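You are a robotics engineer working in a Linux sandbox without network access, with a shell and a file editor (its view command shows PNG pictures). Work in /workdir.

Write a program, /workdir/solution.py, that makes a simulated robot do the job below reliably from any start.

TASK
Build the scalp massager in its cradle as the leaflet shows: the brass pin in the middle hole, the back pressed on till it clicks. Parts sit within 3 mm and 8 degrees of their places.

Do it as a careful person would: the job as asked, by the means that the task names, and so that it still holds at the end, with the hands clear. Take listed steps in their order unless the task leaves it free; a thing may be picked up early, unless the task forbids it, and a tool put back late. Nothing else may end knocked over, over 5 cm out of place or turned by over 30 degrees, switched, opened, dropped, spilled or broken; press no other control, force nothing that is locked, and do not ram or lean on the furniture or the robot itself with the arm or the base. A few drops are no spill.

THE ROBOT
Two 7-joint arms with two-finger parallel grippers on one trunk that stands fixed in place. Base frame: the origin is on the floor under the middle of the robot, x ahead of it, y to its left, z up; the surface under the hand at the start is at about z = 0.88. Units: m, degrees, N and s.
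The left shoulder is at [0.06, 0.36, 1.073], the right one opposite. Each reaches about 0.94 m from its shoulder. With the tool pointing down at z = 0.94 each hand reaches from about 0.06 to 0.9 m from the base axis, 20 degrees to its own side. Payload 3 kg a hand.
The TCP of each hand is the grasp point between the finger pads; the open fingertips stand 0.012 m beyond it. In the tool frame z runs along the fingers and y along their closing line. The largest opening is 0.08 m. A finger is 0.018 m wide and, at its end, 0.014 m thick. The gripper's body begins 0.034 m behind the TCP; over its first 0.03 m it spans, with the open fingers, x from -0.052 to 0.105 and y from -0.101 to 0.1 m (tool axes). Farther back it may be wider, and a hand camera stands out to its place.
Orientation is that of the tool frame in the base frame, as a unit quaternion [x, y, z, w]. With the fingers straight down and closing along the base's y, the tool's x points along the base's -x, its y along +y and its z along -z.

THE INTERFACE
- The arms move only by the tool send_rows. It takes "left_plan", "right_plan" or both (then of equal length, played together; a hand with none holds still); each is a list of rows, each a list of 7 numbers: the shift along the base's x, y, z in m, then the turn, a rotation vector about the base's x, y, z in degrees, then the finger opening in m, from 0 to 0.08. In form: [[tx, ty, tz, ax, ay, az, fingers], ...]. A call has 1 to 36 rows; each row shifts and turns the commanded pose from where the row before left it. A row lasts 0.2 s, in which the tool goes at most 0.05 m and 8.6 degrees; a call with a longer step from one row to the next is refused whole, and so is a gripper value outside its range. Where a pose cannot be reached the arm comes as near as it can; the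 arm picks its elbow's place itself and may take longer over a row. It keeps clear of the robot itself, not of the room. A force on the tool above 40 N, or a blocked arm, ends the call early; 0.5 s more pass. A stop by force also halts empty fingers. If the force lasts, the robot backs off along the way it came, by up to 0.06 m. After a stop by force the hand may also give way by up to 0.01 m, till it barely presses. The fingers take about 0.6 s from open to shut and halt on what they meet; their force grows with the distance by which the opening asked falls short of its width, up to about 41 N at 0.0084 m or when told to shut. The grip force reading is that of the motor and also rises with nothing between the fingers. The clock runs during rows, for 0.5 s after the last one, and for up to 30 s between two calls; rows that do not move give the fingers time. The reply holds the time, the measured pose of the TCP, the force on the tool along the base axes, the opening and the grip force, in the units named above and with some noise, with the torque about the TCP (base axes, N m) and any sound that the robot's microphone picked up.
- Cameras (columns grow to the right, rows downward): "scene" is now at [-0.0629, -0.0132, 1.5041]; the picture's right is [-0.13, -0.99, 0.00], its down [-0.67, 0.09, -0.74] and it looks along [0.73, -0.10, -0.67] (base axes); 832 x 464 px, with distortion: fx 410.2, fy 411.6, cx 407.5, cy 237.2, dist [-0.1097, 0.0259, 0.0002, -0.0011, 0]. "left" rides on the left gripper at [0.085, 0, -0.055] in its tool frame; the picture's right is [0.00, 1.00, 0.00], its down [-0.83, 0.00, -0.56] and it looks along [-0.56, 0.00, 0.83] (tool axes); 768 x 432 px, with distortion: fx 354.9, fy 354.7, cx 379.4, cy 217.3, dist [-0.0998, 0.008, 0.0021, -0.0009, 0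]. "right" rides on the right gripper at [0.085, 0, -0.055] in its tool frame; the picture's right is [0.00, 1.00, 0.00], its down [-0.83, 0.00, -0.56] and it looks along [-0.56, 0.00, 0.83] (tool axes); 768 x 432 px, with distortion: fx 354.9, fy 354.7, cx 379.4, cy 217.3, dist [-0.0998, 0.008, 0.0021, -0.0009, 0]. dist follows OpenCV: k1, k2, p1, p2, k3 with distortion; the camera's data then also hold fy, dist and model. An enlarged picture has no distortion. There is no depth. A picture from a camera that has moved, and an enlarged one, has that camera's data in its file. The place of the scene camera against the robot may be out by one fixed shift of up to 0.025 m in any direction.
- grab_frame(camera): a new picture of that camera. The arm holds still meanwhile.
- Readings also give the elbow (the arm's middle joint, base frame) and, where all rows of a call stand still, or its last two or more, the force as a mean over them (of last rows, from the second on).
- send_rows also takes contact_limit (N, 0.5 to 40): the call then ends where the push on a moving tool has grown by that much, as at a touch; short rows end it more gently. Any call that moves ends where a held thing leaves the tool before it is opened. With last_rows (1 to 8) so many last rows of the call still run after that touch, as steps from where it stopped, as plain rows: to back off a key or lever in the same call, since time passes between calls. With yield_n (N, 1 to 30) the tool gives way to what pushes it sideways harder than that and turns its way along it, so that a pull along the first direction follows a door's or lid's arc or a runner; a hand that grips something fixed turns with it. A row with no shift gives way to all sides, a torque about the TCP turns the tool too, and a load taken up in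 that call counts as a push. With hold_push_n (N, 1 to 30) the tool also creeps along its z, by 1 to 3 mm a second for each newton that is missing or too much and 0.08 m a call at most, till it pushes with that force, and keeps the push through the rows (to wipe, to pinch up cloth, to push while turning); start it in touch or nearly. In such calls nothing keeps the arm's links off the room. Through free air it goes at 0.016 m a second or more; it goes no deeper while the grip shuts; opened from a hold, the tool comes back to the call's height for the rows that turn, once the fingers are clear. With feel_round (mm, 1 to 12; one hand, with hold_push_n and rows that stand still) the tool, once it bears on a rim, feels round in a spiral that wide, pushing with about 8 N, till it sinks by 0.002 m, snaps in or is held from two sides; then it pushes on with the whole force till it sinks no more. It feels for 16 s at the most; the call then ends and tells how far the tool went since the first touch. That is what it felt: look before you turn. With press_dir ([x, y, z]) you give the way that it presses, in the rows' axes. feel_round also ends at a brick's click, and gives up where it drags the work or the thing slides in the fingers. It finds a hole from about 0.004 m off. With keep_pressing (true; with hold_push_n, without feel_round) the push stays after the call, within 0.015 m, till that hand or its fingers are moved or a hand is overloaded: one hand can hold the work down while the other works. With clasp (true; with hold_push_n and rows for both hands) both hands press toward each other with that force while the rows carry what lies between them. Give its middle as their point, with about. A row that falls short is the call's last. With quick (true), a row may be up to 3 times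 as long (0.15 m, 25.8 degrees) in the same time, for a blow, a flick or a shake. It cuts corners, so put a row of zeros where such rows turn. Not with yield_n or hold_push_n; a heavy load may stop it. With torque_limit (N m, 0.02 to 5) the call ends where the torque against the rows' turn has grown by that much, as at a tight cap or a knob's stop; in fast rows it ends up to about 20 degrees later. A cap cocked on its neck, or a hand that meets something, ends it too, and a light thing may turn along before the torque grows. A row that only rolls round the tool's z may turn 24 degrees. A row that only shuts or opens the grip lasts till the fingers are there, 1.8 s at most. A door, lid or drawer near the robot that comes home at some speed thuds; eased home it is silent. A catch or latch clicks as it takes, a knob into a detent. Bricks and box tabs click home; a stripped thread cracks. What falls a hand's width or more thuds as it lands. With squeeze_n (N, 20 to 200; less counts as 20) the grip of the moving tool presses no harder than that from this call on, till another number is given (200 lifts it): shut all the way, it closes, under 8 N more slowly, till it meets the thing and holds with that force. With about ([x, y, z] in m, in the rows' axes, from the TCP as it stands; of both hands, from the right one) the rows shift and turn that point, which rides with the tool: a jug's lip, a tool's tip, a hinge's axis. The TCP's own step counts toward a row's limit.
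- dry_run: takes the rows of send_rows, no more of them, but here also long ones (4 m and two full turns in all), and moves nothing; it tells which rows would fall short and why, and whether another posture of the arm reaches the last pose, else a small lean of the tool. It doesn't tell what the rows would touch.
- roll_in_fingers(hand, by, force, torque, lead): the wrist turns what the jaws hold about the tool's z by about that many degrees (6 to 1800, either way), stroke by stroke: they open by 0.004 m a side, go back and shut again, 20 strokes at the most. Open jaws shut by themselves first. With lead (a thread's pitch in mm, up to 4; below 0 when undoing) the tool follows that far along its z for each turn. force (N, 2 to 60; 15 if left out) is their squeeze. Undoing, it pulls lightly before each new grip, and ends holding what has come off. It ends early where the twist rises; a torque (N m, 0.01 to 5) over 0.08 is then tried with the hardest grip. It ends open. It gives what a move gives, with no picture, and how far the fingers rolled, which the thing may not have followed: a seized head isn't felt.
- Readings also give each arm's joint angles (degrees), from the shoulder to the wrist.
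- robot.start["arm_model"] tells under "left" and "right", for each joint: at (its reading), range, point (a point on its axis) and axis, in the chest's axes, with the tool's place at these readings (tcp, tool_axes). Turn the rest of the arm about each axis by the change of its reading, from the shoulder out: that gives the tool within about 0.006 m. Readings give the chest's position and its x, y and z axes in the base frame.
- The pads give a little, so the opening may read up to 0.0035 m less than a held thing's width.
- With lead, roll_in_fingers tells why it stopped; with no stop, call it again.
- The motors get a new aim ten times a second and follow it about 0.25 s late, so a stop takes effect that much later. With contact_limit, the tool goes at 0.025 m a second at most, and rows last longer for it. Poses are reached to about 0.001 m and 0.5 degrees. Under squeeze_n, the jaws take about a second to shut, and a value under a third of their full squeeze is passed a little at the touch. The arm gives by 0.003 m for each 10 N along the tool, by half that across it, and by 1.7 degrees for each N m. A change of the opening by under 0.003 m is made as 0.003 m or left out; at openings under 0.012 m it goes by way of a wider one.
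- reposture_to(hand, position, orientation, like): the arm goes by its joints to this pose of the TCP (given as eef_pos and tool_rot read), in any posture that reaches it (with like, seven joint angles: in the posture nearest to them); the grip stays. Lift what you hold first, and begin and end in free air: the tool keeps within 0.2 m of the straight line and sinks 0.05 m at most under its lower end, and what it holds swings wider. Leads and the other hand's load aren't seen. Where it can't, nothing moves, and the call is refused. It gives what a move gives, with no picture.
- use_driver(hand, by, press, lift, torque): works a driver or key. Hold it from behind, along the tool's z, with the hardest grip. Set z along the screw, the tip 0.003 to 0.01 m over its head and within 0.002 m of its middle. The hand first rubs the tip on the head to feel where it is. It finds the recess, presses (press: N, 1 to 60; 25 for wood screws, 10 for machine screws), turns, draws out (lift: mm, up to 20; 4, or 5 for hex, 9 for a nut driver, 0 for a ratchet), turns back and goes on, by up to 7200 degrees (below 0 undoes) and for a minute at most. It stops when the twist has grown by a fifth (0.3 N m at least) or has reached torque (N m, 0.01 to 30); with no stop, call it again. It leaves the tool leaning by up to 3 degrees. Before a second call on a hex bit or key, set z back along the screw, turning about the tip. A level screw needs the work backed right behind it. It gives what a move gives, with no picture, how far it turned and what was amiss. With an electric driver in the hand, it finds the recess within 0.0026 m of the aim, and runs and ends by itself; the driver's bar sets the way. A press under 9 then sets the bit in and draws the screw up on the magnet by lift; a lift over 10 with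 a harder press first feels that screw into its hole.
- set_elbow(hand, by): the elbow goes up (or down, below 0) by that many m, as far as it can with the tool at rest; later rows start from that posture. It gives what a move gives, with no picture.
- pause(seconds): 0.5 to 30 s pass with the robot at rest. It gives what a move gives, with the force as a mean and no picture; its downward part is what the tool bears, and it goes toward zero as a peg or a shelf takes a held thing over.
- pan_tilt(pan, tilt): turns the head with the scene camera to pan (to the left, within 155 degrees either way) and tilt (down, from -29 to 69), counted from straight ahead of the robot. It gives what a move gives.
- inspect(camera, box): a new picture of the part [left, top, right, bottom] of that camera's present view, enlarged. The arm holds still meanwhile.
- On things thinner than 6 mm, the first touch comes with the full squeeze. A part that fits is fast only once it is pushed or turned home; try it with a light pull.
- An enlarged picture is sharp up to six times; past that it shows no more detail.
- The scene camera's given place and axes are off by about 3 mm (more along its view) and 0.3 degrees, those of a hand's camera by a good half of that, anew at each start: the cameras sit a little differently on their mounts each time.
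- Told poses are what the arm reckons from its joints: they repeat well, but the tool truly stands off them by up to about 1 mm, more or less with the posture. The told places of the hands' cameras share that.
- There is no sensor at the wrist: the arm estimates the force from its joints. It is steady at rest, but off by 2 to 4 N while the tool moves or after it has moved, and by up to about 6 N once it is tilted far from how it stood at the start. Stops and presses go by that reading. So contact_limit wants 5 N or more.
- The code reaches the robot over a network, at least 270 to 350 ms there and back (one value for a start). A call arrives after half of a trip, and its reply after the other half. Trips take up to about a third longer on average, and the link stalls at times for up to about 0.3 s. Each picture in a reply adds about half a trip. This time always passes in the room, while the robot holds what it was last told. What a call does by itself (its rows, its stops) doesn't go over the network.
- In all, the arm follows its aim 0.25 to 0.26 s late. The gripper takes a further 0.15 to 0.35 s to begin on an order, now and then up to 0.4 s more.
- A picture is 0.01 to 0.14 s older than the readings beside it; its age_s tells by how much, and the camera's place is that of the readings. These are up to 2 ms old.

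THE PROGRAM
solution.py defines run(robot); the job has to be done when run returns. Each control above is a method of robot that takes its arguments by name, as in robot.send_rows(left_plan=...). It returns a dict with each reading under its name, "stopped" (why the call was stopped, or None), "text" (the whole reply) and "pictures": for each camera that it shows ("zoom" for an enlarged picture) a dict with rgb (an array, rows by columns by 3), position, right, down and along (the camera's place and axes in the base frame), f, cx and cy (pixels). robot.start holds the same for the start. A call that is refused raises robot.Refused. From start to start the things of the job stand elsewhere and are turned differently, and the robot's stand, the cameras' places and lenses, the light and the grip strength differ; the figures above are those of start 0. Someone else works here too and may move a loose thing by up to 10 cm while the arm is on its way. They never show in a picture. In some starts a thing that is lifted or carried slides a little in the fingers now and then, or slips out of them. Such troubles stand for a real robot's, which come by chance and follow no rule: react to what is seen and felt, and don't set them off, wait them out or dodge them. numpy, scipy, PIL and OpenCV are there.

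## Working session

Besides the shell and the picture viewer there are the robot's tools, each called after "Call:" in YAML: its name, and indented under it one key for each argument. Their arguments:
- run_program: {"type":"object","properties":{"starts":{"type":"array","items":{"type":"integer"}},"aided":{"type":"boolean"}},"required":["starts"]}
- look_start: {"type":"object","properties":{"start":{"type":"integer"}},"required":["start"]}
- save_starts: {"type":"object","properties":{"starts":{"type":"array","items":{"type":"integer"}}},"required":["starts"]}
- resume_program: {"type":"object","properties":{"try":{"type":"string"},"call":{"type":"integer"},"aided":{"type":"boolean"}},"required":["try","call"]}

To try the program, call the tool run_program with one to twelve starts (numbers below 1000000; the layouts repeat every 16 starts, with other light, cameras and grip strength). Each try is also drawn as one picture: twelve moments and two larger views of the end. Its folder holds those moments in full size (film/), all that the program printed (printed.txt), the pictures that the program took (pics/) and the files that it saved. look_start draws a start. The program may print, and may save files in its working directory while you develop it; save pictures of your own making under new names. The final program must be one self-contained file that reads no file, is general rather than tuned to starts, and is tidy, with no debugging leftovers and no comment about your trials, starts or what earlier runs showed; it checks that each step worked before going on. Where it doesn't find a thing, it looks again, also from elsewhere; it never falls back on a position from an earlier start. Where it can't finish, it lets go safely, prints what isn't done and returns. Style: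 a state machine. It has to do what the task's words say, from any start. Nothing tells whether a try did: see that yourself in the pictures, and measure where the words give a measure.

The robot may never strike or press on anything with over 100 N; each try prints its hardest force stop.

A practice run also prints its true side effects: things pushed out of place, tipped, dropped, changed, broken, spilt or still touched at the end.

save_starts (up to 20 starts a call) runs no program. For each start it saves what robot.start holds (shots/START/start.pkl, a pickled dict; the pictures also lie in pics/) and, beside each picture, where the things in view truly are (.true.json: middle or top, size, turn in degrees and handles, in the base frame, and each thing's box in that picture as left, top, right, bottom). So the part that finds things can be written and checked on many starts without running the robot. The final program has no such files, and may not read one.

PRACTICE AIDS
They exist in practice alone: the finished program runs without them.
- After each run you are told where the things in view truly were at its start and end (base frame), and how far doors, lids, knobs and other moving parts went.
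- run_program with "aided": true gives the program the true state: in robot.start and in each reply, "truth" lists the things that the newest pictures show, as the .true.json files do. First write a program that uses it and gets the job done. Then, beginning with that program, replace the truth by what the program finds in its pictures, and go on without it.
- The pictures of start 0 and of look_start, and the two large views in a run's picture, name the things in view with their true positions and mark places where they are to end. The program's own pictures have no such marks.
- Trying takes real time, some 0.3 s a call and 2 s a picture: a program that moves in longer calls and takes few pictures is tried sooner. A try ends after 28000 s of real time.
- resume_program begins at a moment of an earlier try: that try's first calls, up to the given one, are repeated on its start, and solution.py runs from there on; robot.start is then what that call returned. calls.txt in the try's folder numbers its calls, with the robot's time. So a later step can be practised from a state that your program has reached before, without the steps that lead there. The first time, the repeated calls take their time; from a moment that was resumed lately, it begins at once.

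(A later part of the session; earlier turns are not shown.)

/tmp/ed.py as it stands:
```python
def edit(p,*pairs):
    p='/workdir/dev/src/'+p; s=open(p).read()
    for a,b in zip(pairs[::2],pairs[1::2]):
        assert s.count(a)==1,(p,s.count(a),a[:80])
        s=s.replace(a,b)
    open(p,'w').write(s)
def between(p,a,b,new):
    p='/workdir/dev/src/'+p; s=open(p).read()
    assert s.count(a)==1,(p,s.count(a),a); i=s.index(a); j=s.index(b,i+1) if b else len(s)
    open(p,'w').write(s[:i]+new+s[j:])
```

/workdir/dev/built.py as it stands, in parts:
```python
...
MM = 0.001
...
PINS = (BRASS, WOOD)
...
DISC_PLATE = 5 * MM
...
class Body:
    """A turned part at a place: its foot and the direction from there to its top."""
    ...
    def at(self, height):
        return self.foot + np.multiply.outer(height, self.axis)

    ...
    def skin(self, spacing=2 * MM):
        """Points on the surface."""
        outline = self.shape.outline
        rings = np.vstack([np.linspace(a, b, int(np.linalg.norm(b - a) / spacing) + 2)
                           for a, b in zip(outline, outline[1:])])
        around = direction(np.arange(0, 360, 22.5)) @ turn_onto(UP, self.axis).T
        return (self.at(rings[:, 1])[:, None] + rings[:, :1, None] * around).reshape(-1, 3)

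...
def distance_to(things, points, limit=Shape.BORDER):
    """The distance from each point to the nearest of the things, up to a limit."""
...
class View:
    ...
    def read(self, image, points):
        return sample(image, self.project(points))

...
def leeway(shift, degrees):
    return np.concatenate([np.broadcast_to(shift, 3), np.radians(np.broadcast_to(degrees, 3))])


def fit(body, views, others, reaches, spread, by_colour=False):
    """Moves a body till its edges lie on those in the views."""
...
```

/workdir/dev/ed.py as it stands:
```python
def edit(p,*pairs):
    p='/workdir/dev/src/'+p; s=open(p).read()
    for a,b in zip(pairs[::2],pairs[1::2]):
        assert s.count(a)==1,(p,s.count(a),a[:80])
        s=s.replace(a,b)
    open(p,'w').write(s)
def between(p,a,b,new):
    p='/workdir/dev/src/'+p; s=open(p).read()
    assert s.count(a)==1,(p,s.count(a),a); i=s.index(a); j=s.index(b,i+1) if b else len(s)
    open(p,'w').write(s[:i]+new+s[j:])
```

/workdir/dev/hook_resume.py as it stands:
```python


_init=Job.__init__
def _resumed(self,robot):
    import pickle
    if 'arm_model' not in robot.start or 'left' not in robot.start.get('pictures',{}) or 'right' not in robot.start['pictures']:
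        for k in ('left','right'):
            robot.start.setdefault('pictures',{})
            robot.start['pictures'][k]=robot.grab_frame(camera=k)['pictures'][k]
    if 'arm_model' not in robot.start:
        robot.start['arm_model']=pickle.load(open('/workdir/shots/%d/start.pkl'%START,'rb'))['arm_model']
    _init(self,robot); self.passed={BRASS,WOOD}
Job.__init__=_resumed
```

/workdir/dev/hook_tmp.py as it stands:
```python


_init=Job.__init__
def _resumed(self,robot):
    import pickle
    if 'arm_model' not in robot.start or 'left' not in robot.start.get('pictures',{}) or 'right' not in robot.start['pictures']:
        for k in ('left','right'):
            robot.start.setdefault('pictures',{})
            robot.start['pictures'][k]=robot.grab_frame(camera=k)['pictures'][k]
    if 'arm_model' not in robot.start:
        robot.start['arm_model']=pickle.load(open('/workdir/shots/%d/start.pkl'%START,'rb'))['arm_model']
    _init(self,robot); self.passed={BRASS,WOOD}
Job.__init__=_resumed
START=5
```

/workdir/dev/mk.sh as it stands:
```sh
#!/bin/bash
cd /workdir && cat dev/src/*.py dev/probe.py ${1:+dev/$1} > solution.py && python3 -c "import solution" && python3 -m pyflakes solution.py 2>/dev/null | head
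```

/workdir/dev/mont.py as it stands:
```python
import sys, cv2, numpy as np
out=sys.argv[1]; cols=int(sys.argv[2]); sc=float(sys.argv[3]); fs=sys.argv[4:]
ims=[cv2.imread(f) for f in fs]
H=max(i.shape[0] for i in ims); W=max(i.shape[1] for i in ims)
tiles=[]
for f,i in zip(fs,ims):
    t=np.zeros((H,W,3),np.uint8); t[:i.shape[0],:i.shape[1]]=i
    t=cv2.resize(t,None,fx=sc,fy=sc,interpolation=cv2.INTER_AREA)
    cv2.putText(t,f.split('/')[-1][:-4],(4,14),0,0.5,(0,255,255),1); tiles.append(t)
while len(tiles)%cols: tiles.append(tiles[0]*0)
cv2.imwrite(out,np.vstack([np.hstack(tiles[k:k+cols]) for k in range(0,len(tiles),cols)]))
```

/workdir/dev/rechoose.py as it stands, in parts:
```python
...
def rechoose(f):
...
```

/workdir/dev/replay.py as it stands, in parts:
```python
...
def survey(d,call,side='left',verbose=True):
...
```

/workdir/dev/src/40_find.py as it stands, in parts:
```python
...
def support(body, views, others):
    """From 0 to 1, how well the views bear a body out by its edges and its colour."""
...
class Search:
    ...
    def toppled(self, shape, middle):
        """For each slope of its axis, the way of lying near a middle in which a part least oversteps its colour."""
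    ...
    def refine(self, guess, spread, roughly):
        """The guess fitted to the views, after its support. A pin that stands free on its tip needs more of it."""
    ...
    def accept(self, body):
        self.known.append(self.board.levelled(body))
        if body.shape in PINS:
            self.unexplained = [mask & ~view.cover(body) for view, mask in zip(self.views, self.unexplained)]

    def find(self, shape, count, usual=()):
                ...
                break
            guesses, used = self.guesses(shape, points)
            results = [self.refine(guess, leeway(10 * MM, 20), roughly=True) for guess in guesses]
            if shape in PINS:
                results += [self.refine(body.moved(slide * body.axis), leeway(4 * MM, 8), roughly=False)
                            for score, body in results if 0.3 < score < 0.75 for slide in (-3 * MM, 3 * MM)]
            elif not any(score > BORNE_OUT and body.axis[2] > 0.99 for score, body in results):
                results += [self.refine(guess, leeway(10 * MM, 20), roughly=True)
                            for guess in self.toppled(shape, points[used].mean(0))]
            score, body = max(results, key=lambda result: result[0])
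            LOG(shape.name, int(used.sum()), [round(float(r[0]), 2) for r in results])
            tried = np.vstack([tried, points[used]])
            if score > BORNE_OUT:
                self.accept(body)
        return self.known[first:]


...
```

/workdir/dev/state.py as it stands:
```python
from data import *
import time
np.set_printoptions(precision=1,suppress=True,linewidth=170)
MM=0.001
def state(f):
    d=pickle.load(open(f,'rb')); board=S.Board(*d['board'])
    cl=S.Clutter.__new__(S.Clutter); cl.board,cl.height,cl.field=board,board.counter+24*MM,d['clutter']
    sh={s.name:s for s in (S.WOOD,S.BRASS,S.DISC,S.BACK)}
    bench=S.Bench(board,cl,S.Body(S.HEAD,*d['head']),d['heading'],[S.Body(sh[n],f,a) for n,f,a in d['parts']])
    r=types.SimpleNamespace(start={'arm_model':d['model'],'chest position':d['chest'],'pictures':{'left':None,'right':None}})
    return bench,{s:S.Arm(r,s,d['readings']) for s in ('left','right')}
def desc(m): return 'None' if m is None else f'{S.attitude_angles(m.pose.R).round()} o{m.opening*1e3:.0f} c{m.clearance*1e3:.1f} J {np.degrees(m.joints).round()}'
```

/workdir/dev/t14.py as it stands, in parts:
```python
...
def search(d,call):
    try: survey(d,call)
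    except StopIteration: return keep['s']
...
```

Call:
resume_program:
  try: "020_start5"
  call: 278

```text
start 5: the program ran to its end; ended at 1227 s after 158 calls; force stops 0; side effects: none; picture: runs/021_start5/film.png
truly, at the start (base frame, m): brass pin middle [0.705, 0.055, 0.911], turned -90.0 degrees; wooden pin middle [0.61, 0.092, 0.897], turned 34.0 degrees; wooden pin middle [0.645, 0.055, 0.914], turned -90.0 degrees; wooden pin middle [0.705, 0.11, 0.914], turned -90.0 degrees; wooden pin middle [0.765, 0.11, 0.914], turned -90.0 degrees; wooden pin middle [0.765, 0.055, 0.914], turned -90.0 degrees; wooden pin middle [0.825, 0.11, 0.914], turned -90.0 degrees; pressure disc middle [0.692, -0.167, 0.901], turned -123.0 degrees; massager back middle [0.795, -0.195, 0.919], turned -90.0 degrees; kitchen scale tare button middle [0.556, 0.207, 0.899], slid to -0.0 (shut 0.0, open 0.002); kitchen scale middle [0.64, 0.265, 0.889], turned -88.0 degrees; plastic jar middle [0.805, 0.438, 1.188], turned -90.0 degrees; saucepan middle [0.703, -0.371, 0.922], turned -175.0 degrees; massager head middle [0.735, -0.055, 0.939], turned -90.0 degrees; massager parts board middle [0.735, -0.055, 0.906], turned -90.0 degrees
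truly, at the end (base frame, m): brass pin middle [0.735, -0.055, 0.923], turned 16.0 degrees; wooden pin middle [0.756, -0.042, 0.92], turned 135.0 degrees; wooden pin middle [0.735, -0.03, 0.92], turned -95.0 degrees; wooden pin middle [0.715, -0.067, 0.92], turned -161.0 degrees; wooden pin middle [0.735, -0.078, 0.92], turned 47.0 degrees; wooden pin middle [0.715, -0.042, 0.92], turned -73.0 degrees; wooden pin middle [0.756, -0.067, 0.92], turned -135.0 degrees; pressure disc middle [0.736, -0.054, 0.951], turned 95.0 degrees; massager back middle [0.735, -0.055, 0.974], turned -94.0 degrees; kitchen scale tare button middle [0.556, 0.207, 0.899], slid to -0.0 (shut 0.0, open 0.002); kitchen scale middle [0.64, 0.265, 0.889], turned -88.0 degrees
truly, parts that move: kitchen scale tare button slides from 0 (shut) to 2 (open) mm: -0 at the start, -0 to -0 on the way, -0 at the end
Setback: the fingers did not close on the pressure disc
The massager is built and its back has clicked home.
```

```bash
cd /workdir && grep -v "usual\|head support\| rest \|^[0-9.]* [0-9]*   \(wood\|brass\)" runs/021_start5/log.txt | sed -E 's/ +/ /g' | cut -c1-150 | head -90
```

```text
0 2 > find_board
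785.7 4 spot 0.51 [736. -46. 892.] 0
785.7 4 > survey
810.8 15 back 2336 [0.74, 0.74]
810.8 15 pressure disc 9059 [0.26, 0.75, 0.92, 0.18, 0.19, 0.22, 0.75]
810.8 15 board [733.4 -54.4 892.2] camera [-2.3 0.1 3.5] 9
810.8 15 > choose
810.8 15 > plan_grasp
810.8 15 take pressure disc [ -30. -110. 11.] lay_down [-81. 3. 12.] 80 1.7 [ 34. 64. 16. 45. -24. 63. -33.]
810.8 15 > pick
829.0 17 hover 0.91 [-0.5 -0.3 -0. ] lag [0. 0. 0.]
836.6 19 down 0.0 lag [-0.4 -0.1 0.1] [ 0.8 -0.5 1.4]
838.2 20 width 0.0682 [ 0.3 0.8 -0.8]
841.9 21 > lay_down
854.4 24 held 0.29 [-0.5 0.1 -1.2] [-1. -0.2 -1. ]
854.4 24 held again 0.88 [-2.1 0.3 -1.9] [-1.8 -0.2 -2.1]
863.1 27 laid 0.0 [-120. 17. 37.] [ 89. -47. 0.]
868.1 29 > survey
893.1 40 back 2298 [0.75, 0.75]
893.1 40 pressure disc 11276 [0.73, 0.73, 0.92, 0.92, 0.23, 0.74, 0.74]
893.1 40 board [733.3 -54.5 892.3] camera [-2.3 0.2 3.6] 9
893.1 40 > choose
893.1 40 > plan_grasp
911.2 42 > survey
933.9 52 back 2161 [0.76, 0.76]
933.9 52 pressure disc 13782 [0.75, 0.75, 0.46, 0.23, 0.23, 0.75, 0.75]
933.9 52 board [734.4 -54.6 892.1] camera [ 0.5 -0.7 -3.2] 9
933.9 52 > choose
933.9 52 > plan_grasp
933.9 52 take pressure disc [-120. -31. 22.] set_in [-91. -25. 0.] 24 6.0 [ 4. 20. 19. 119. 29. 36. 89.]
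933.9 52 > pick
956.3 55 hover 0.64 [ 0.3 -0.6 -0. ] lag [0. 0. 0.]
964.0 57 down 0.0 lag [-0.1 -0.2 -1.2] [ 1.5 -0.5 5.1]
965.8 58 width 0.0 [0. 0. 0.1]
967.2 59 PRINT Setback: the fingers did not close on the pressure disc
967.2 59 > recover
972.8 61 > survey
1021.8 84 back 2133 [0.78, 0.78]
1021.8 84 pressure disc 12446 [0.73, 0.73, 0.9, 0.9, 0.16, 0.73, 0.73]
1021.8 84 board [734.7 -54.5 891.5] camera [ 0.5 -0.6 -2.8] 9
1021.8 84 > choose
1021.8 84 > plan_grasp
1021.8 84 take pressure disc [-120. -25. 11.] lay_down [110. -52. -9.] 80 3.7 [ 34. 32. 7. 103. -57. 74. -34.]
1021.8 84 > pick
1045.3 86 hover 0.99 [-0.3 0.3 -0. ] lag [0. 0. 0.]
1053.2 88 down 0.0 lag [-0.1 -0.1 0.4] [-0.1 1.3 -0.2]
1054.9 89 width 0.0688 [-0.1 0.1 -0.3]
1058.7 90 > lay_down
1066.4 92 held 0.95 [1.5 0.3 0.3] [1.7 0.4 1.2]
1074.7 95 laid 0.0 [-120. 0. 49.] [67. 55. 0.]
1079.8 97 > survey
1104.5 108 back 2214 [0.76, 0.76]
1104.5 108 pressure disc 12211 [0.89, 0.91]
1104.5 108 board [734.6 -54.4 891.4] camera [ 0.1 -0.9 -2.7] 9
1104.5 108 > choose
1104.5 108 > plan_grasp
1104.5 108 take pressure disc [-125. -9. 9.] set_in [-178. -0. 0.] 24 6.0 [ 5. 26. 25. 110. -15. 47. -145.]
1104.5 108 > pick
1117.6 110 hover 0.87 [ 0.2 0.2 -0. ] lag [0. 0. 0.]
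1125.0 112 down 0.0 lag [ 0. -0. -0.3] [-0.4 -0.1 3.3]
1126.9 113 width 0.0108 [ 0.1 -0.1 0. ]
1130.5 114 > set_in
1134.8 116 held 0.93 [-0.4 -0.6 -0. ] [-0.4 -0.6 -0. ]
1136.7 117 set [180. 0. 0.] 10.4 [ 8. 42. 25. 69. -17. 73. -148.] lag [0. 0. 0.]
1143.0 119 in 0.0 lag [ 0.5 -0.1 0.7] [-0.1 1.2 4.2]
1143.0 119 > release
1152.9 124 view shift [ 0.1 0. -0.4]
1152.9 124 head [ 0.2 0.3 31.8] 30.5
1152.9 124 pressure disc 0.81 [ 0.3 0.2 -0.5]
1152.9 124 > choose
1152.9 124 > plan_grasp
1152.9 124 take back [ 60. -140. 27.] set_in [154. -5. 0.] 52 8.0 [ 1. 44. 17. 76. -18. 59. -132.]
1152.9 124 > pick
1157.9 126 hover 0.87 [ 0.1 -0.1 -0. ] lag [0. 0. 0.]
1165.5 128 down 0.0 lag [ 0.2 -0.1 1. ] [-0.2 1.4 3.1]
1167.2 129 width 0.0347 [-0.1 -0.1 0.2]
1170.8 130 > set_in
1174.7 132 held 0.72 [-0.8 -0.1 -0.5] [ 0.7 0.2 -0.4]
1177.1 133 set [150. -7. 0.] 12.0 [ 12. 37. 20. 73. -19. 70. -116.] lag [0. 0. 0.]
1183.7 135 in 0.0 lag [ 0.4 -0.3 2.9] [-0.3 -0.8 6.6]
1183.7 135 > press
1186.6 137 press [-0.1 -1.7 6.4] 996.1 None
1188.2 138 press [ 2.2 -1.7 8.2] 996.0 None
1189.9 139 press [-0.3 -2.7 9.7] 996.0 None
1191.6 140 press [ 1.6 -2.3 10.9] 996.0 None
1193.3 141 press [ 1.3 -2.3 11. ] 996.0 None
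1195.0 142 press [ 1. -2.9 14.8] 995.9 None
1196.6 143 press [ 1. -2.8 14.7] 995.9 None
1198.3 144 press [ 0.5 -3.2 17.9] 995.9 None
1200.0 145 press [ 0.5 -3.3 18. ] 995.9 None
```

```bash
cd /workdir/dev && python3 - <<'EOF'
from ed import *
edit('40_find.py','''                            for guess in self.toppled(shape, points[used].mean(0))]
''','''                            for guess in self.toppled(shape, points[used].mean(0))]
                _, body = max(results, key=lambda result: result[0])
                results.append(self.refine(Body(shape, body.at(DISC_PLATE), -body.axis), leeway(4 * MM, 8), roughly=False))
''')
EOF
./mk.sh; ls ../runs/021_start5/pics | head -8; cat pic.py
```

```text
325_left.json
325_left.png
326_left.json
326_left.png
327_right.json
327_right.png
329_scene.json
329_scene.png
import sys,glob,re,os
def pics(d):
    calls=[int(l.split()[0]) for l in open(d+'/calls.txt') if re.search('grab_frame|inspect',l)]
    files=[f for f in sorted(glob.glob(d+'/pics/*.png'),key=lambda f:int(os.path.basename(f).split('_')[0])) if not os.path.basename(f).startswith('000_')]
    assert len(calls)==len(files),(len(calls),len(files))
    return dict(zip(calls,files))
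if __name__=='__main__':
    m=pics(sys.argv[1]); print(*[m[max(c for c in m if c<=int(a))] for a in sys.argv[2:]])
```

```bash
cd /workdir/dev && python3 - <<'EOF'
s=open('pic.py').read()
s=s.replace("    assert len(calls)","    if len(calls)!=len(files):\n        calls=[int(l.split()[1]) for l in open(d+'/detail.txt') if re.search('CALL (grab_frame|inspect)',l)]; files=files[-len(calls):]\n    assert len(calls)")
open('pic.py','w').write(s)
EOF
python3 replay.py ../runs/021_start5 52 40 2>&1 | cut -c1-200
```

```text
   back 2197 [0.76, 0.76]
   pressure disc 13781 [0.75, 0.75, 0.45, 0.23, 0.22, 0.75, 0.75, 0.89]
   head support 0.89 [ 0.   0.4 31.8] [-0.  0.  1.]
52 8.3s 9 [('back', ((60.0), (-140.0), (27.0)), 165, 90), ('pres', ((-120.0), (-25.0), (11.0)), 89, -65)]
   back 2322 [0.75, 0.75]
   pressure disc 11296 [0.74, 0.73, 0.94, 0.94, 0.18, 0.73, 0.74, 0.74]
   head support 0.91 [ 0.   0.3 31.9] [-0.  0.  1.]
40 7.9s 9 [('back', ((60.0), (-140.0), (27.0)), 21, 90), ('pres', ((-120.0), (-25.0), (11.0)), 90, -65)]
```

```bash
cd /workdir/dev && (cat hook_resume.py; echo "START=0") > hook_tmp.py; ./mk.sh hook_tmp.py
```

```text
(no output)
```

Call:
resume_program:
  try: "020_start0"
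  call: 241

```text
start 0: the program ran to its end; ended at 871 s after 83 calls; force stops 1, the hardest at 40 N; side effects: none; picture: runs/022_start0/film.png
truly, at the start (base frame, m): brass pin middle [0.655, 0.055, 0.911], turned -90.0 degrees; wooden pin middle [0.595, 0.11, 0.914], turned -90.0 degrees; wooden pin middle [0.595, 0.055, 0.914], turned -90.0 degrees; wooden pin middle [0.655, 0.11, 0.914], turned -90.0 degrees; wooden pin middle [0.715, 0.11, 0.914], turned -90.0 degrees; wooden pin middle [0.7, 0.079, 0.897], turned -65.0 degrees; wooden pin middle [0.775, 0.11, 0.914], turned -90.0 degrees; pressure disc middle [0.525, -0.086, 0.899], turned 38.0 degrees; massager back middle [0.745, -0.195, 0.919], turned -90.0 degrees; plastic jar middle [0.755, 0.438, 1.188], turned -90.0 degrees; massager head middle [0.685, -0.055, 0.939], turned -90.0 degrees; saucepan middle [0.653, -0.371, 0.922], turned -175.0 degrees; kitchen scale tare button middle [0.506, 0.207, 0.899], slid to -0.0 (shut 0.0, open 0.002); kitchen scale middle [0.59, 0.265, 0.889], turned -88.0 degrees; massager parts board middle [0.685, -0.055, 0.906], turned -90.0 degrees; massager leaflet middle [0.962, -0.152, 1.013], turned -94.0 degrees
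truly, at the end (base frame, m): pressure disc middle [0.686, -0.055, 0.951], turned 35.0 degrees; massager back middle [0.685, -0.055, 0.974], turned 76.0 degrees; kitchen scale tare button middle [0.506, 0.207, 0.899], slid to -0.0 (shut 0.0, open 0.002); kitchen scale middle [0.59, 0.265, 0.889], turned -88.0 degrees; plastic jar middle [0.755, 0.438, 1.188], turned -90.0 degrees; jar lid middle [0.755, 0.438, 1.252], turned -90.0 degrees; saucepan middle [0.653, -0.371, 0.922], turned -175.0 degrees
truly, parts that move: kitchen scale tare button slides from 0 (shut) to 2 (open) mm: -0 at the start, -0 to -0 on the way, -0 at the end; top drawer unit drawer slides from 0 (shut) to 475 (open) mm: 0 at the start, 0 to 0 on the way, 0 at the end
The massager is built and its back has clicked home.
```

```bash
cd /workdir && grep -v "usual\|head support\| rest \|^[0-9.]* [0-9]*   \(wood\|brass\)" runs/022_start0/log.txt | sed -E 's/ +/ /g' | cut -c1-190 | head -70
```

```text
0 2 > find_board
650.6 4 spot 0.51 [684. -66. 892.] 0
650.6 4 > survey
673.6 14 back 2550 [0.26, 0.32, 0.28, 0.89, 0.25, 0.23, 0.26, 0.15]
673.6 14 wooden pin 26 [-0.1, 0.31, -0.1, 0.0, 0.21, 0.3]
673.6 14 board [687.1 -54. 891.8] camera [ 1.7 1.2 -1.4] 2
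673.6 14 > choose
673.6 14 > plan_grasp
695.0 16 > survey
717.4 26 back 1692 [0.21, 0.25, 0.31, 0.84, 0.28, 0.18, 0.23, 0.19]
717.4 26 wooden pin 23 [-0.1, 0.06, -0.1, 0.0]
717.4 26 board [685. -54.6 891.6] camera [ 1.4 0.1 -1.2] 2
717.4 26 > choose
717.4 26 > plan_grasp
717.4 26 take back [ -23. -122. 26.] lay_down [152. 31. 0.] 52 6.0 [ 1. 42. 12. 80. 12. 83. -144.]
717.4 26 > pick
733.3 28 hover 0.69 [ 1.5 0.6 -0. ] lag [0. 0. 0.]
741.0 30 down 0.0 lag [ 0.2 -0.3 -0.3] [-2.3 -0.9 -2.7]
743.0 31 width 0.0343 [0. 0. 0.1]
746.6 32 > lay_down
753.6 34 held 0.82 [-0.4 -0.2 0. ] [-0.4 -0.4 -0.8]
761.7 37 laid 0.0 [-79. -1. 58.] [157. -47. -0.]
767.1 39 > survey
793.7 50 back 2535 [0.81, 0.8]
793.7 50 wooden pin 23 [-0.1, 0.12, -0.1, 0.0]
793.7 50 board [685. -54.5 891.6] camera [ 1.3 -0.2 -1.2] 2
793.7 50 > choose
793.7 50 > plan_grasp
793.7 50 take back [-114. 19. 27.] set_in [177. -0. 0.] 52 8.0 [ 23. 19. 10. 114. -4. 47. -142.]
793.7 50 > pick
803.8 52 hover 0.75 [ 0.4 -0.3 -0. ] lag [0. 0. 0.]
811.2 54 down 0.0 lag [0.7 0. 0. ] [-2.8 0.5 0.3]
813.2 55 width 0.0341 [-0.1 -0.5 0. ]
816.8 56 > set_in
820.5 58 held 0.84 [-0.2 -0.6 0.1] [ 0. -0.5 0.1]
822.3 59 set [180. -0. 0.] 12.0 [ 18. 29. 10. 84. -5. 68. -151.] lag [0. 0. 0.]
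828.6 61 in 0.0 lag [0.6 0.2 2. ] [-2.3 -1.3 3.6]
828.6 61 > press
831.5 63 press [-2.2 -1.4 3.1] 995.1 None
833.2 64 press [-2.6 -1.5 4.8] 995.0 None
834.9 65 press [-2.8 -1.7 6.4] 995.0 None
836.5 66 press [-2.7 -0.7 8. ] 995.0 None
838.2 67 press [-3.4 -1.9 9.6] 995.0 None
839.8 68 press [-2.3 -2.4 11.2] 995.0 None
841.5 69 press [-3.3 -1.3 12.7] 995.0 None
843.1 70 press [-2.9 -2.6 14.3] 995.0 None
844.8 71 press [-4.3 -1.8 16. ] 994.9 None
846.4 72 press [-3.8 -3. 17.5] 994.9 None
848.1 73 press [-3. -1.8 18.8] 994.9 None
849.8 74 press [-3.9 -3.3 20.6] 994.8 None
851.4 75 !! snap
851.4 75 press [-7.1 -3.9 21.7] 993.9 snap None
852.7 76 > release
862.0 81 view shift [ 0.1 0.1 -0.4]
862.0 81 head [ 0.4 -0.1 31.9] 36.0
862.0 81 pressure disc -1.0 [0. 0. 0.]
862.0 81 back 0.81 [-0.2 -0.1 -0.3]
862.0 81 > choose
862.0 81 > finish
862.0 81 PRINT The massager is built and its back has clicked home.
```

```bash
cd /workdir && grep -n '!!' runs/020_start0/log.txt | cut -c1-160; grep -c '!!' runs/022_start0/log.txt; cd dev && (cat hook_resume.py; echo "START=14") > hook_tmp.py; ./mk.sh hook_tmp.py
```

```text
131:317.1 123    !! stopped in row 7 (left hand): the force on the tool passed its limit at 40  None
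1
```

Call:
resume_program:
  try: "020_start14"
  call: 293

```text
start 14: the program ran to its end; ended at 1289 s after 164 calls; force stops 1, the hardest at 40 N; side effects: none; picture: runs/023_start14/film.png
truly, at the start (base frame, m): brass pin middle [0.655, 0.155, 0.911], turned -90.0 degrees; wooden pin middle [0.639, 0.247, 0.896], turned 157.0 degrees; wooden pin middle [0.595, 0.155, 0.914], turned -90.0 degrees; wooden pin middle [0.655, 0.21, 0.914], turned -90.0 degrees; wooden pin middle [0.715, 0.21, 0.914], turned -90.0 degrees; wooden pin middle [0.692, 0.133, 0.897], turned -172.0 degrees; wooden pin middle [0.775, 0.21, 0.914], turned -90.0 degrees; pressure disc middle [0.577, -0.093, 0.901], turned 167.0 degrees; massager back middle [0.745, -0.095, 0.919], turned -90.0 degrees; kitchen scale tare button middle [0.506, 0.307, 0.899], slid to -0.0 (shut 0.0, open 0.002); jar lid middle [0.755, 0.538, 1.252], turned -90.0 degrees; plastic jar middle [0.755, 0.538, 1.188], turned -90.0 degrees; kitchen scale middle [0.59, 0.365, 0.889], turned -88.0 degrees; massager head middle [0.685, 0.045, 0.939], turned -90.0 degrees; saucepan middle [0.653, -0.271, 0.922], turned -175.0 degrees
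truly, at the end (base frame, m): pressure disc middle [0.685, 0.045, 0.951], turned 60.0 degrees; massager back middle [0.685, 0.044, 0.974], turned -89.0 degrees; kitchen scale tare button middle [0.506, 0.307, 0.899], slid to -0.0 (shut 0.0, open 0.002); kitchen scale middle [0.59, 0.365, 0.889], turned -88.0 degrees; steel bowl middle [0.625, -0.515, 0.906], turned -90.0 degrees; plastic jar middle [0.755, 0.538, 1.188], turned -90.0 degrees; jar lid middle [0.755, 0.538, 1.252], turned -90.0 degrees; saucepan middle [0.653, -0.271, 0.922], turned -175.0 degrees
truly, parts that move: kitchen scale tare button slides from 0 (shut) to 2 (open) mm: -0 at the start, -0 to -0 on the way, -0 at the end; top drawer unit drawer slides from 0 (shut) to 475 (open) mm: 0 at the start, 0 to 0 on the way, 0 at the end
Setback: the back is not where it was seen
The massager is built and its back has clicked home.
```

```bash
cd /workdir && grep -n '!!' runs/020_start14/log.txt | cut -c1-160; grep -v "usual\|head support\| rest \|^[0-9.]* [0-9]*   \(wood\|brass\)\| press \|> " runs/023_start14/log.txt | sed -E 's/ +/ /g' | cut -c1-170 | head -70
```

```text
177:489.7 174    !! stopped in row 36 (left hand): the held thing left the tool; the commanded  thud
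841.3 4 spot 0.48 [688. 58. 892.] 0
865.2 15 back 2349 [0.69, 0.69]
865.2 15 pressure disc 5058 [0.2, 0.21, 0.21, 0.16, 0.3, 0.59, 0.16, 0.65]
865.2 15 board [684.4 45.1 892. ] camera [-2.5 -0.1 1.4] 9
865.2 15 take pressure disc [-40. 30. 27.] lay_down [148. 3. 0.] 80 4.8 [ 24. 27. 2. 102. -2. 54. -185.]
880.2 17 hover -1.0 [ 0. -0. -0.] lag [0. 0. 0.]
887.8 19 down 0.0 lag [ 0.2 -0. -1.2] [-0.1 0. 3.4]
889.4 20 width 0.0686 [0. 0. 0.]
899.3 23 held 0.42 [-1. 0.1 -0.7] [-1. 0.2 -0.9]
899.3 23 held again 0.57 [-1.8 -0.2 -1.4] [-1.4 -0.2 -2.3]
908.0 26 laid 0.0 [-78. -0. 35.] [-180. -45. 0.]
909.7 27 !! stopped in row 1 (left hand): the force on the tool passed its limit at 40 None
940.4 39 back 2305 [0.68, 0.69]
940.4 39 pressure disc 12236 [0.7, 0.7, 0.87, 0.87, 0.11, 0.7, 0.7, 0.7]
940.4 39 board [684.4 45.2 892. ] camera [-2.5 -0.1 1.3] 9
940.4 39 take pressure disc [-113. 1. 11.] lay_down [-174. -50. 0.] 80 4.8 [ 36. 16. -2. 128. -100. 30. -49.]
955.9 41 hover 0.94 [-0.1 0.1 -0. ] lag [0. 0. 0.]
963.4 43 down 0.0 lag [ 0.2 0.3 -0.8] [-1.4 -2.2 2.9]
965.5 44 width 0.0686 [0. 0.1 0. ]
978.7 47 held 0.95 [0.2 0.5 0.4] [0.4 0.4 0.4]
986.8 50 laid 0.0 [-121. -0. 48.] [-67. 52. 0.]
1016.4 63 back 2330 [0.7, 0.7]
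1016.4 63 pressure disc 10059 [0.51, 0.67, 0.83, 0.29, 0.21, 0.67, 0.67, 0.67]
1016.4 63 board [684.4 45.2 892.1] camera [-2.5 -0.2 1.2] 9
1016.4 63 take pressure disc [-105. -41. 11.] lay_down [-117. 25. 0.] 80 4.7 [ 12. 27. 19. 110. 23. 46. -104.]
1032.5 65 hover 0.76 [ 0.4 0.5 -0. ] lag [0. 0. 0.]
1040.2 67 down 0.0 lag [ 0.5 -0.5 0.4] [-0.3 2.9 2.7]
1042.6 68 width 0.0684 [-0.3 0.2 0.1]
1059.1 72 held 0.79 [-0.5 1. -0.3] [-0.7 -0.1 -0.1]
1067.2 75 laid 0.0 [-119. 19. 38.] [ 87. -49. -0.]
1096.7 88 back 2332 [0.7, 0.7]
1096.7 88 pressure disc 12412 [0.89, 0.89]
1096.7 88 board [684.4 45.2 892.1] camera [-2.5 -0.1 1.2] 9
1096.7 88 take pressure disc [-122. 46. 9.] set_in [-176. -0. 0.] 24 6.0 [ 25. 16. 4. 123. -1. 42. -147.]
1109.8 90 hover 0.78 [ 0.1 0.1 -0. ] lag [0. 0. 0.]
1117.1 92 down 0.0 lag [ 1. 0.3 -0.6] [-1.1 -0.1 3.1]
1119.5 93 width 0.011 [-0.3 -0.2 0. ]
1127.3 96 held 0.9 [0.2 0. 0.3] [ 0.3 -0. 0.3]
1129.1 97 set [-180. 0. -0.] 9.8 [ 22. 30. 6. 84. -4. 66. -151.] lag [0. 0. 0.]
1135.5 99 in 0.0 lag [0.1 0. 0.4] [-1. 1. 3.1]
1145.5 104 view shift [ 0. -0. -0.1]
1145.5 104 head [ 0.2 -0.7 31.7] 30.0
1145.5 104 pressure disc 0.75 [ 0.3 0. -0.1]
1145.5 104 take back [ 60. -140. 27.] set_in [158. -25. 0.] 52 8.0 [ 30. 47. 6. 75. -16. 34. -158.]
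1150.8 106 hover 0.01 [-0. -0. -0.] lag [0. 0. 0.]
1150.8 106 PRINT Setback: the back is not where it was seen
1201.1 127 back 2226 [0.73, 0.73]
1201.1 127 brass pin 22 [0.03, 0.09]
1201.1 127 wooden pin 18 [0.0, 0.0]
1201.1 127 wooden pin 28 [0.29, 0.22]
1201.1 127 wooden pin 23 [0.22, 0.27]
1201.1 127 board [684.4 45.2 892.1] camera [-2.5 -0.3 1.3] 2
1201.1 127 take back [ 15. -113. 27.] set_in [-41. 10. 0.] 52 8.0 [ 46. 44. -17. 78. 17. 51. -16.]
1218.6 129 hover 0.8 [ 0. 0.6 -0. ] lag [0. 0. 0.]
1226.1 131 down 0.0 lag [-0.1 0. -0.2] [-2. -0.2 3.4]
1228.1 132 width 0.0341 [0. 0. 0.1]
1235.5 135 held 0.71 [-0.1 -0.4 1. ] [-0.1 -0.2 0.9]
1237.2 136 set [-40. 10. 0.] 12.0 [ 45. 24. -22. 94. 13. 54. -21.] lag [0. 0. 0.]
1243.7 138 in 0.0 lag [ 0. -0.4 1.7] [-1.6 -0.3 3.5]
1271.1 155 !! snap
1281.7 161 view shift [-0.2 -0.2 0. ]
1281.7 161 head [-0. -0.6 31.7] 25.0
1281.7 161 pressure disc -1.0 [0. 0. 0.]
1281.7 161 back 0.66 [0. 0.2 0.1]
1281.7 161 PRINT The massager is built and its back has clicked home.
```

```bash
cd /workdir && grep -E "^[0-9.]+ (25|26|27|28|29) " runs/023_start14/detail.txt | sed -E 's/ +/ /g' | cut -c1-700; ls runs/023_start14/film; cd dev; python3 pic.py ../runs/023_start14 17 23
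```

```text
905.6 25 CALL send_rows 12 {'contact_limit': 7.0} t: 905.6 | left_eef_pos: [0.6063, 0.045, 0.935] | left_tool_rot: [0.924, 0.002, 0.383, 0.0] | left_ft_force: [-2.2, -1.9, 4.4] | left_wrist_torque: [0.26, 0.38, 0.23] | left_grip_width: 0.0686 | left_finger_force: 29.4 | left_joint angles: [49.4, 19.3, -22.1, 121.9, -89.1, 14.4, -64.8] | left_elbow: [0.1978, 0.246, 1.3459] | left joints allow a turn about the tool's z of: [140.0, -180.0]
908.0 26 CALL send_rows 8 {'contact_limit': 6.0} t: 908.0 | left_eef_pos: [0.6064, 0.0447, 0.9273] | left_tool_rot: [0.922, -0.001, 0.388, 0.001] | left_ft_force: [-3.1, -1.9, 4.6] | left_wrist_torque: [0.25, 0.25, 0.15] | left_grip_width: 0.0686 | left_finger_force: 29.8 | left_joint angles: [49.5, 20.4, -22.3, 121.3, -92.7, 14.0, -61.3] | left_elbow: [0.2019, 0.242, 1.3432] | left joints allow a turn about the tool's z of: [140.0, -180.0]
908.0 26 laid 0.0 [-78. -0. 35.] [-180. -45. 0.]
909.7 27 CALL send_rows 1 {} t: 909.7 | left_eef_pos: [0.6066, 0.0448, 0.9274] | left_tool_rot: [0.922, -0.001, 0.388, 0.002] | left_ft_force: [-3.3, -1.7, 3.4] | left_mean force: [-3.93, -1.75, 5.58] | left_wrist_torque: [0.24, 0.23, 0.27] | left_grip_width: 0.0785 | left_finger_force: 0.0 | left_joint angles: [49.5, 20.4, -22.3, 121.3, -92.7, 14.0, -61.3] | left_elbow: [0.2019, 0.242, 1.3432] | left joints allow a turn about the tool's z of: [140.0, -180.0] | stops so far: 1, the hardest at 40 N | stopped in row 1 (left hand): the force on the tool passed its limit at 40 N (the readings are from after the stop); the commanded pose is now the measured one
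909.7 27 !! stopped in row 1 (left hand): the force on the tool passed its limit at 40 None
913.3 28 CALL send_rows 14 {'contact_limit': 15.0} t: 913.3 | left_eef_pos: [0.6063, 0.0451, 0.9727] | left_tool_rot: [0.922, -0.001, 0.388, 0.002] | left_ft_force: [-3.1, -0.8, 0.9] | left_wrist_torque: [0.17, 0.05, -0.01] | left_grip_width: 0.0785 | left_finger_force: 0.1 | left_joint angles: [48.7, 14.4, -21.1, 123.6, -82.9, 15.8, -73.2] | left_elbow: [0.1831, 0.264, 1.3599] | left joints allow a turn about the tool's z of: [130.0, -190.0] | stops so far: 1, the hardest at 40 N
913.3 28 > survey
921.4 29 CALL send_rows 36 {} t: 921.4 | left_eef_pos: [0.5703, 0.076, 1.1086] | left_tool_rot: [0.001, 1.0, -0.001, 0.001] | left_ft_force: [0.7, -0.1, 0.5] | left_mean force: [0.89, 0.07, 0.29] | left_wrist_torque: [0.35, 0.22, -0.11] | left_grip_width: 0.0785 | left_finger_force: 0.1 | left_joint angles: [50.4, 5.1, -22.0, 107.0, 2.1, 68.1, 27.6] | left_elbow: [0.1499, 0.3001, 1.381] | left joints allow a turn about the tool's z of: [230.0, -90.0] | stops so far: 1, the hardest at 40 N
921.4 29 rest [0.9 1. 1.6] [-0.1 -0.1 -0.2]
00_0s.png
01_52s.png
02_94s.png
03_135s.png
04_190s.png
05_269s.png
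06_468s.png
07_661s.png
08_842s.png
09_987s.png
10_1157s.png
11_1289s.png
../runs/023_start14/pics/359_left.png ../runs/023_start14/pics/366_zoom.png
```

```bash
cd /workdir/dev && python3 mont.py m0.png 2 0.8 ../runs/023_start14/pics/359_left.png ../runs/023_start14/pics/366_zoom.png
```

```text
(no output)
```

View /workdir/dev/m0.png

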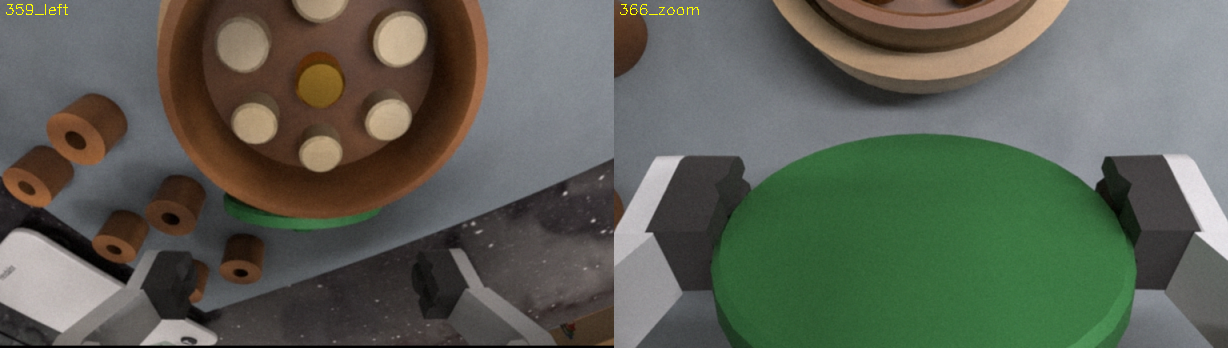

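```bash
cd /workdir/dev && python3 - <<'EOF'
from ed import *
between('40_find.py','''    def refine(self, guess''','''    def accept(self''','''    def refine(self, guess, spread, roughly):
        """The guess fitted to the views, after its score."""
        if roughly:
            reach = 4 if guess.shape in PINS else 8
            guess = fit(guess, self.views, self.known, np.linspace(reach, 2.5, reach), spread, by_colour=True)
        body = fit(guess, self.views, self.known, (2.5, 2, 1.5, 1.5), spread)
        return support(body, self.views, self.known) - 0.1 * self.is_unlikely(body), body

    def is_unlikely(self, body):
        """Whether a pin would stand free on its tip, or another part reach into the board or what is fixed to it."""
        if body.shape not in PINS:
            return distance_to(self.board.landmarks, body.skin()).min() < -3 * MM
        props = [thing for thing in self.known if thing is not self.board]
        return body.axis[2] > 0.5 and distance_to(props, body.skin()).min() > 2.5 * MM

''')
EOF
./mk.sh; (python3 replay.py ../runs/023_start14 15 39 63 88; python3 replay.py ../runs/020_start14 315;  python3 replay.py ../runs/020_start5 299 329; python3 replay.py ../runs/020_start2 347) 2>&1 | grep -v "head supp\|pin " | cut -c1-200
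```

```text
   back 2397 [0.69, 0.69]
   pressure disc 5061 [0.12, 0.11, 0.13, 0.06, 0.2, 0.59, 0.06, 0.57]
15 9.6s 9 [('back', ((60.0), (-140.0), (27.0)), 95, 90), ('pres', ((-49.0), (36.0), (34.0)), 148, 30)]
   back 2310 [0.69, 0.69]
   pressure disc 12207 [0.71, 0.71, 0.86, 0.87, -0.0, 0.7, 0.7, 0.7]
39 10.1s 9 [('back', ((60.0), (-140.0), (27.0)), -62, 90), ('pres', ((-113.0), (1.0), (11.0)), 6, -65)]
   back 2320 [0.7, 0.7]
   pressure disc 10213 [0.52, 0.46, 0.82, 0.19, 0.11, 0.67, 0.68, 0.67]
63 11.1s 9 [('back', ((60.0), (-140.0), (27.0)), 83, 90), ('pres', ((-105.0), (-41.0), (11.0)), 63, -65)]
   back 2340 [0.7, 0.7]
   pressure disc 12399 [0.89, 0.89]
88 10.2s 9 [('back', ((60.0), (-140.0), (27.0)), 90, 90), ('pres', ((-122.0), (46.0), (9.0)), -59, 90)]
   back 2311 [0.68, 0.68]
   pressure disc 6266 [0.08, 0.13, 0.08, 0.07, 0.74, 0.6, 0.04, 0.79]
315 18.7s 9 [('back', ((60.0), (-140.0), (27.0)), -104, 90), ('pres', ((-41.0), (31.0), (28.0)), -32, -26)]
   back 2316 [0.74, 0.74]
   pressure disc 9191 [0.19, 0.76, 0.92, 0.1, 0.08, 0.15, 0.76, 0.76]
299 14.8s 9 [('back', ((60.0), (-140.0), (27.0)), 127, 90), ('pres', ((-30.0), (-110.0), (11.0)), 71, -65)]
   back 2309 [0.75, 0.75]
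   pressure disc 9058 [0.19, 0.76, 0.93, 0.18, 0.11, 0.13, 0.76, 0.76]
329 15.3s 9 [('back', ((60.0), (-140.0), (27.0)), 80, 90), ('pres', ((-30.0), (-110.0), (11.0)), 71, -65)]
   back 2508 [0.17, 0.17, 0.06, 0.75, 0.07, 0.06, 0.07, 0.17]
347 18.2s 2 [('back', ((55.0), (-103.0), (26.0)), -59, -31)]
```

```bash
cd /workdir/dev && python3 - <<'EOF'
from ed import *
between('40_find.py','''        return support(body, self.views, self.known) - 0.1''','''    def accept(self''','''        return support(body, self.views, self.known) - self.doubt(body), body

    def doubt(self, body):
        """A pin hardly stands free on its tip, and no other part reaches into the board or what is fixed to it."""
        if body.shape not in PINS:
            return 0.3 * (distance_to(self.board.landmarks, body.skin()).min() < -3.5 * MM)
        props = [thing for thing in self.known if thing is not self.board]
        return 0.1 * (body.axis[2] > 0.5 and distance_to(props, body.skin()).min() > 2.5 * MM)

''')
EOF
./mk.sh; python3 replay.py ../runs/020_start14 315 2>&1 | grep -v "head supp\|pin " | cut -c1-200; cat t12.py | head -40
```

```text
   back 2311 [0.68, 0.68]
   pressure disc 6266 [-0.12, -0.07, -0.12, -0.13, 0.74, 0.6, -0.16, 0.59]
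315 19.3s 9 [('back', ((60.0), (-140.0), (27.0)), -104, 90), ('pres', ((-51.0), (37.0), (34.0)), 148, 26)]
from state import *
b,arms=state('../runs/016_start15/'+sorted(f for f in __import__('os').listdir('../runs/016_start15') if f.startswith('state'))[0]) if sys.argv[1]=='15' else state(sorted(glob.glob(f'../runs/016_start{sys.argv[1]}/state*.pkl'))[0])
b.parts=[p for p in b.parts if p.shape not in S.PINS]
rng=np.random.default_rng(int(sys.argv[2])); a=arms['left']; res=[]
while len(res)<int(sys.argv[3]):
    xy=rng.uniform([-140,-110],[140,200])*MM; h=rng.uniform(0,360)
    pin=b.board.lay(S.Body(S.WOOD,b.board.place(*xy,0.02),S.direction(h)))
    gap=S.distance_to(b.bodies(),pin.skin()).min()
    if not 0<gap<1.5*MM or b.board.outside(pin.skin()).max()>0: continue
    bb=b.with_part(pin); P=S.Planner(a,bb); got='none'
    for name,least,g in (('sure',1.8,S.sure_grasps),('any',0.7,S.carrying_grasps),('tight',-0.7,S.carrying_grasps)):
        m=P.grasp(a.joints,a.aim,pin,g(pin),lambda *k: True,least*MM)
        if m: got=name; break
    res.append(got)
    if got in('none','tight'): print(got,(b.board.local(pin.middle)/MM).round(),round(h),desc(m),flush=True)
print({k:res.count(k) for k in set(res)})
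```

```bash
cd /workdir/dev && cat mem.py; cat > t16.py <<'EOF'
import resource,sys
from replay import *
def rss(tag): print(tag,round(resource.getrusage(resource.RUSAGE_SELF).ru_maxrss/1024),'MB',flush=True)
rss('import')
d='../runs/023_start14'
b,vs=survey(d,127,verbose=False); rss('survey 10 views')
del vs
from rechoose import rechoose
for f in sorted(glob.glob('../runs/016_start14/state*.pkl'))[:12]:
    r=rechoose(f); rss(r[:60]+r[-4:])
EOF
python3 t16.py
```

```text
import sys,resource,runpy,time
sys.argv=sys.argv[1:]; t=time.time()
try: runpy.run_path(sys.argv[0],run_name='__main__')
finally: print('maxrss MB',resource.getrusage(0).ru_maxrss//1024,'time',round(time.time()-t,1))
import 89 MB
survey 10 views 320 MB
take brass pin [-30 110 18] set_in [-176 -0 -0] 25 5.6 [ 4 2] 1s 320 MB
take wooden pin [-90 110 21] set_in [-171 -0 -0] 25 5.4 [ 4 ] 1s 320 MB
take wooden pin [ 30 165 22] set_in [170 -0 -1] 25 5.4 [ -3 ] 1s 320 MB
take wooden pin [-30 165 22] set_in [-114 -1 0] 25 5.6 [ 5 2] 1s 320 MB
take wooden pin [ 90 165 22] set_in [-141 -0 0] 25 5.6 [ 2 4] 1s 320 MB
take wooden pin [ 7 88 5] lay_down [92 -0 0] 19 2.4 [ 34 33 ] 2s 320 MB
take wooden pin [-106 -1 6] set_in [-139 -53 -0] 25 5.5 [ 21] 0s 320 MB
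take wooden pin [-102 2 6] set_in [-142 -52 0] 25 5.6 [ 37 2] 0s 320 MB
take wooden pin [-46 202 4] lay_down [-113 -0 0] 23 3.4 [ 6 ] 2s 320 MB
take wooden pin [-92 7 5] set_in [-135 -51 0] 25 5.6 [ 19 29] 0s 320 MB
take pressure disc [-108 -138 9] set_in [-50 -0 0] 24 6.0 [3] 0s 320 MB
take back [ 60 -140 26] set_in [-35 20 -0] 52 8.0 [30 49 4 7] 0s 320 MB
```

```bash
cd /workdir/dev && cat > t17.py <<'EOF'
import resource,sys,tracemalloc
from replay import *
def wrap(o,n):
    f=getattr(o,n)
    def g(*a,**k):
        tracemalloc.reset_peak(); c0=tracemalloc.get_traced_memory()[0]; r=f(*a,**k); c,p=tracemalloc.get_traced_memory(); print(n,c0>>20,'->',c>>20,'peak',p>>20); return r
    setattr(o,n,g)
tracemalloc.start()
for o,n in ((S,'calibrate'),(S,'hole_heading'),(S.Search,'__init__'),(S.Search,'find'),(S.Clutter,'__init__')): wrap(o,n)
b,vs=survey('../runs/023_start14',127,verbose=False)
v=vs[0]; print({k:(x.dtype,x.nbytes>>10) for k,x in {**vars(v),**{s.name:l for s,l in v.likenesses.items()}}.items() if isinstance(x,np.ndarray) and x.size>100})
EOF
python3 t17.py
```

```text
calibrate 80 -> 80 peak 83
hole_heading 80 -> 92 peak 152
__init__ 92 -> 133 peak 187
find 133 -> 133 peak 175
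find 133 -> 133 peak 198
find 133 -> 133 peak 136
find 133 -> 133 peak 138
__init__ 133 -> 134 peak 148
{'rgb': (dtype('uint8'), 972), 'free': (dtype('uint8'), 324), 'colours': (dtype('float32'), 3888), 'tones': (dtype('float32'), 3888), 'wooden pin': (dtype('float32'), 1296), 'back': (dtype('float32'), 1296), 'pressure disc': (dtype('float32'), 1296), 'brass pin': (dtype('float32'), 1296), 'head': (dtype('float32'), 1296)}
```

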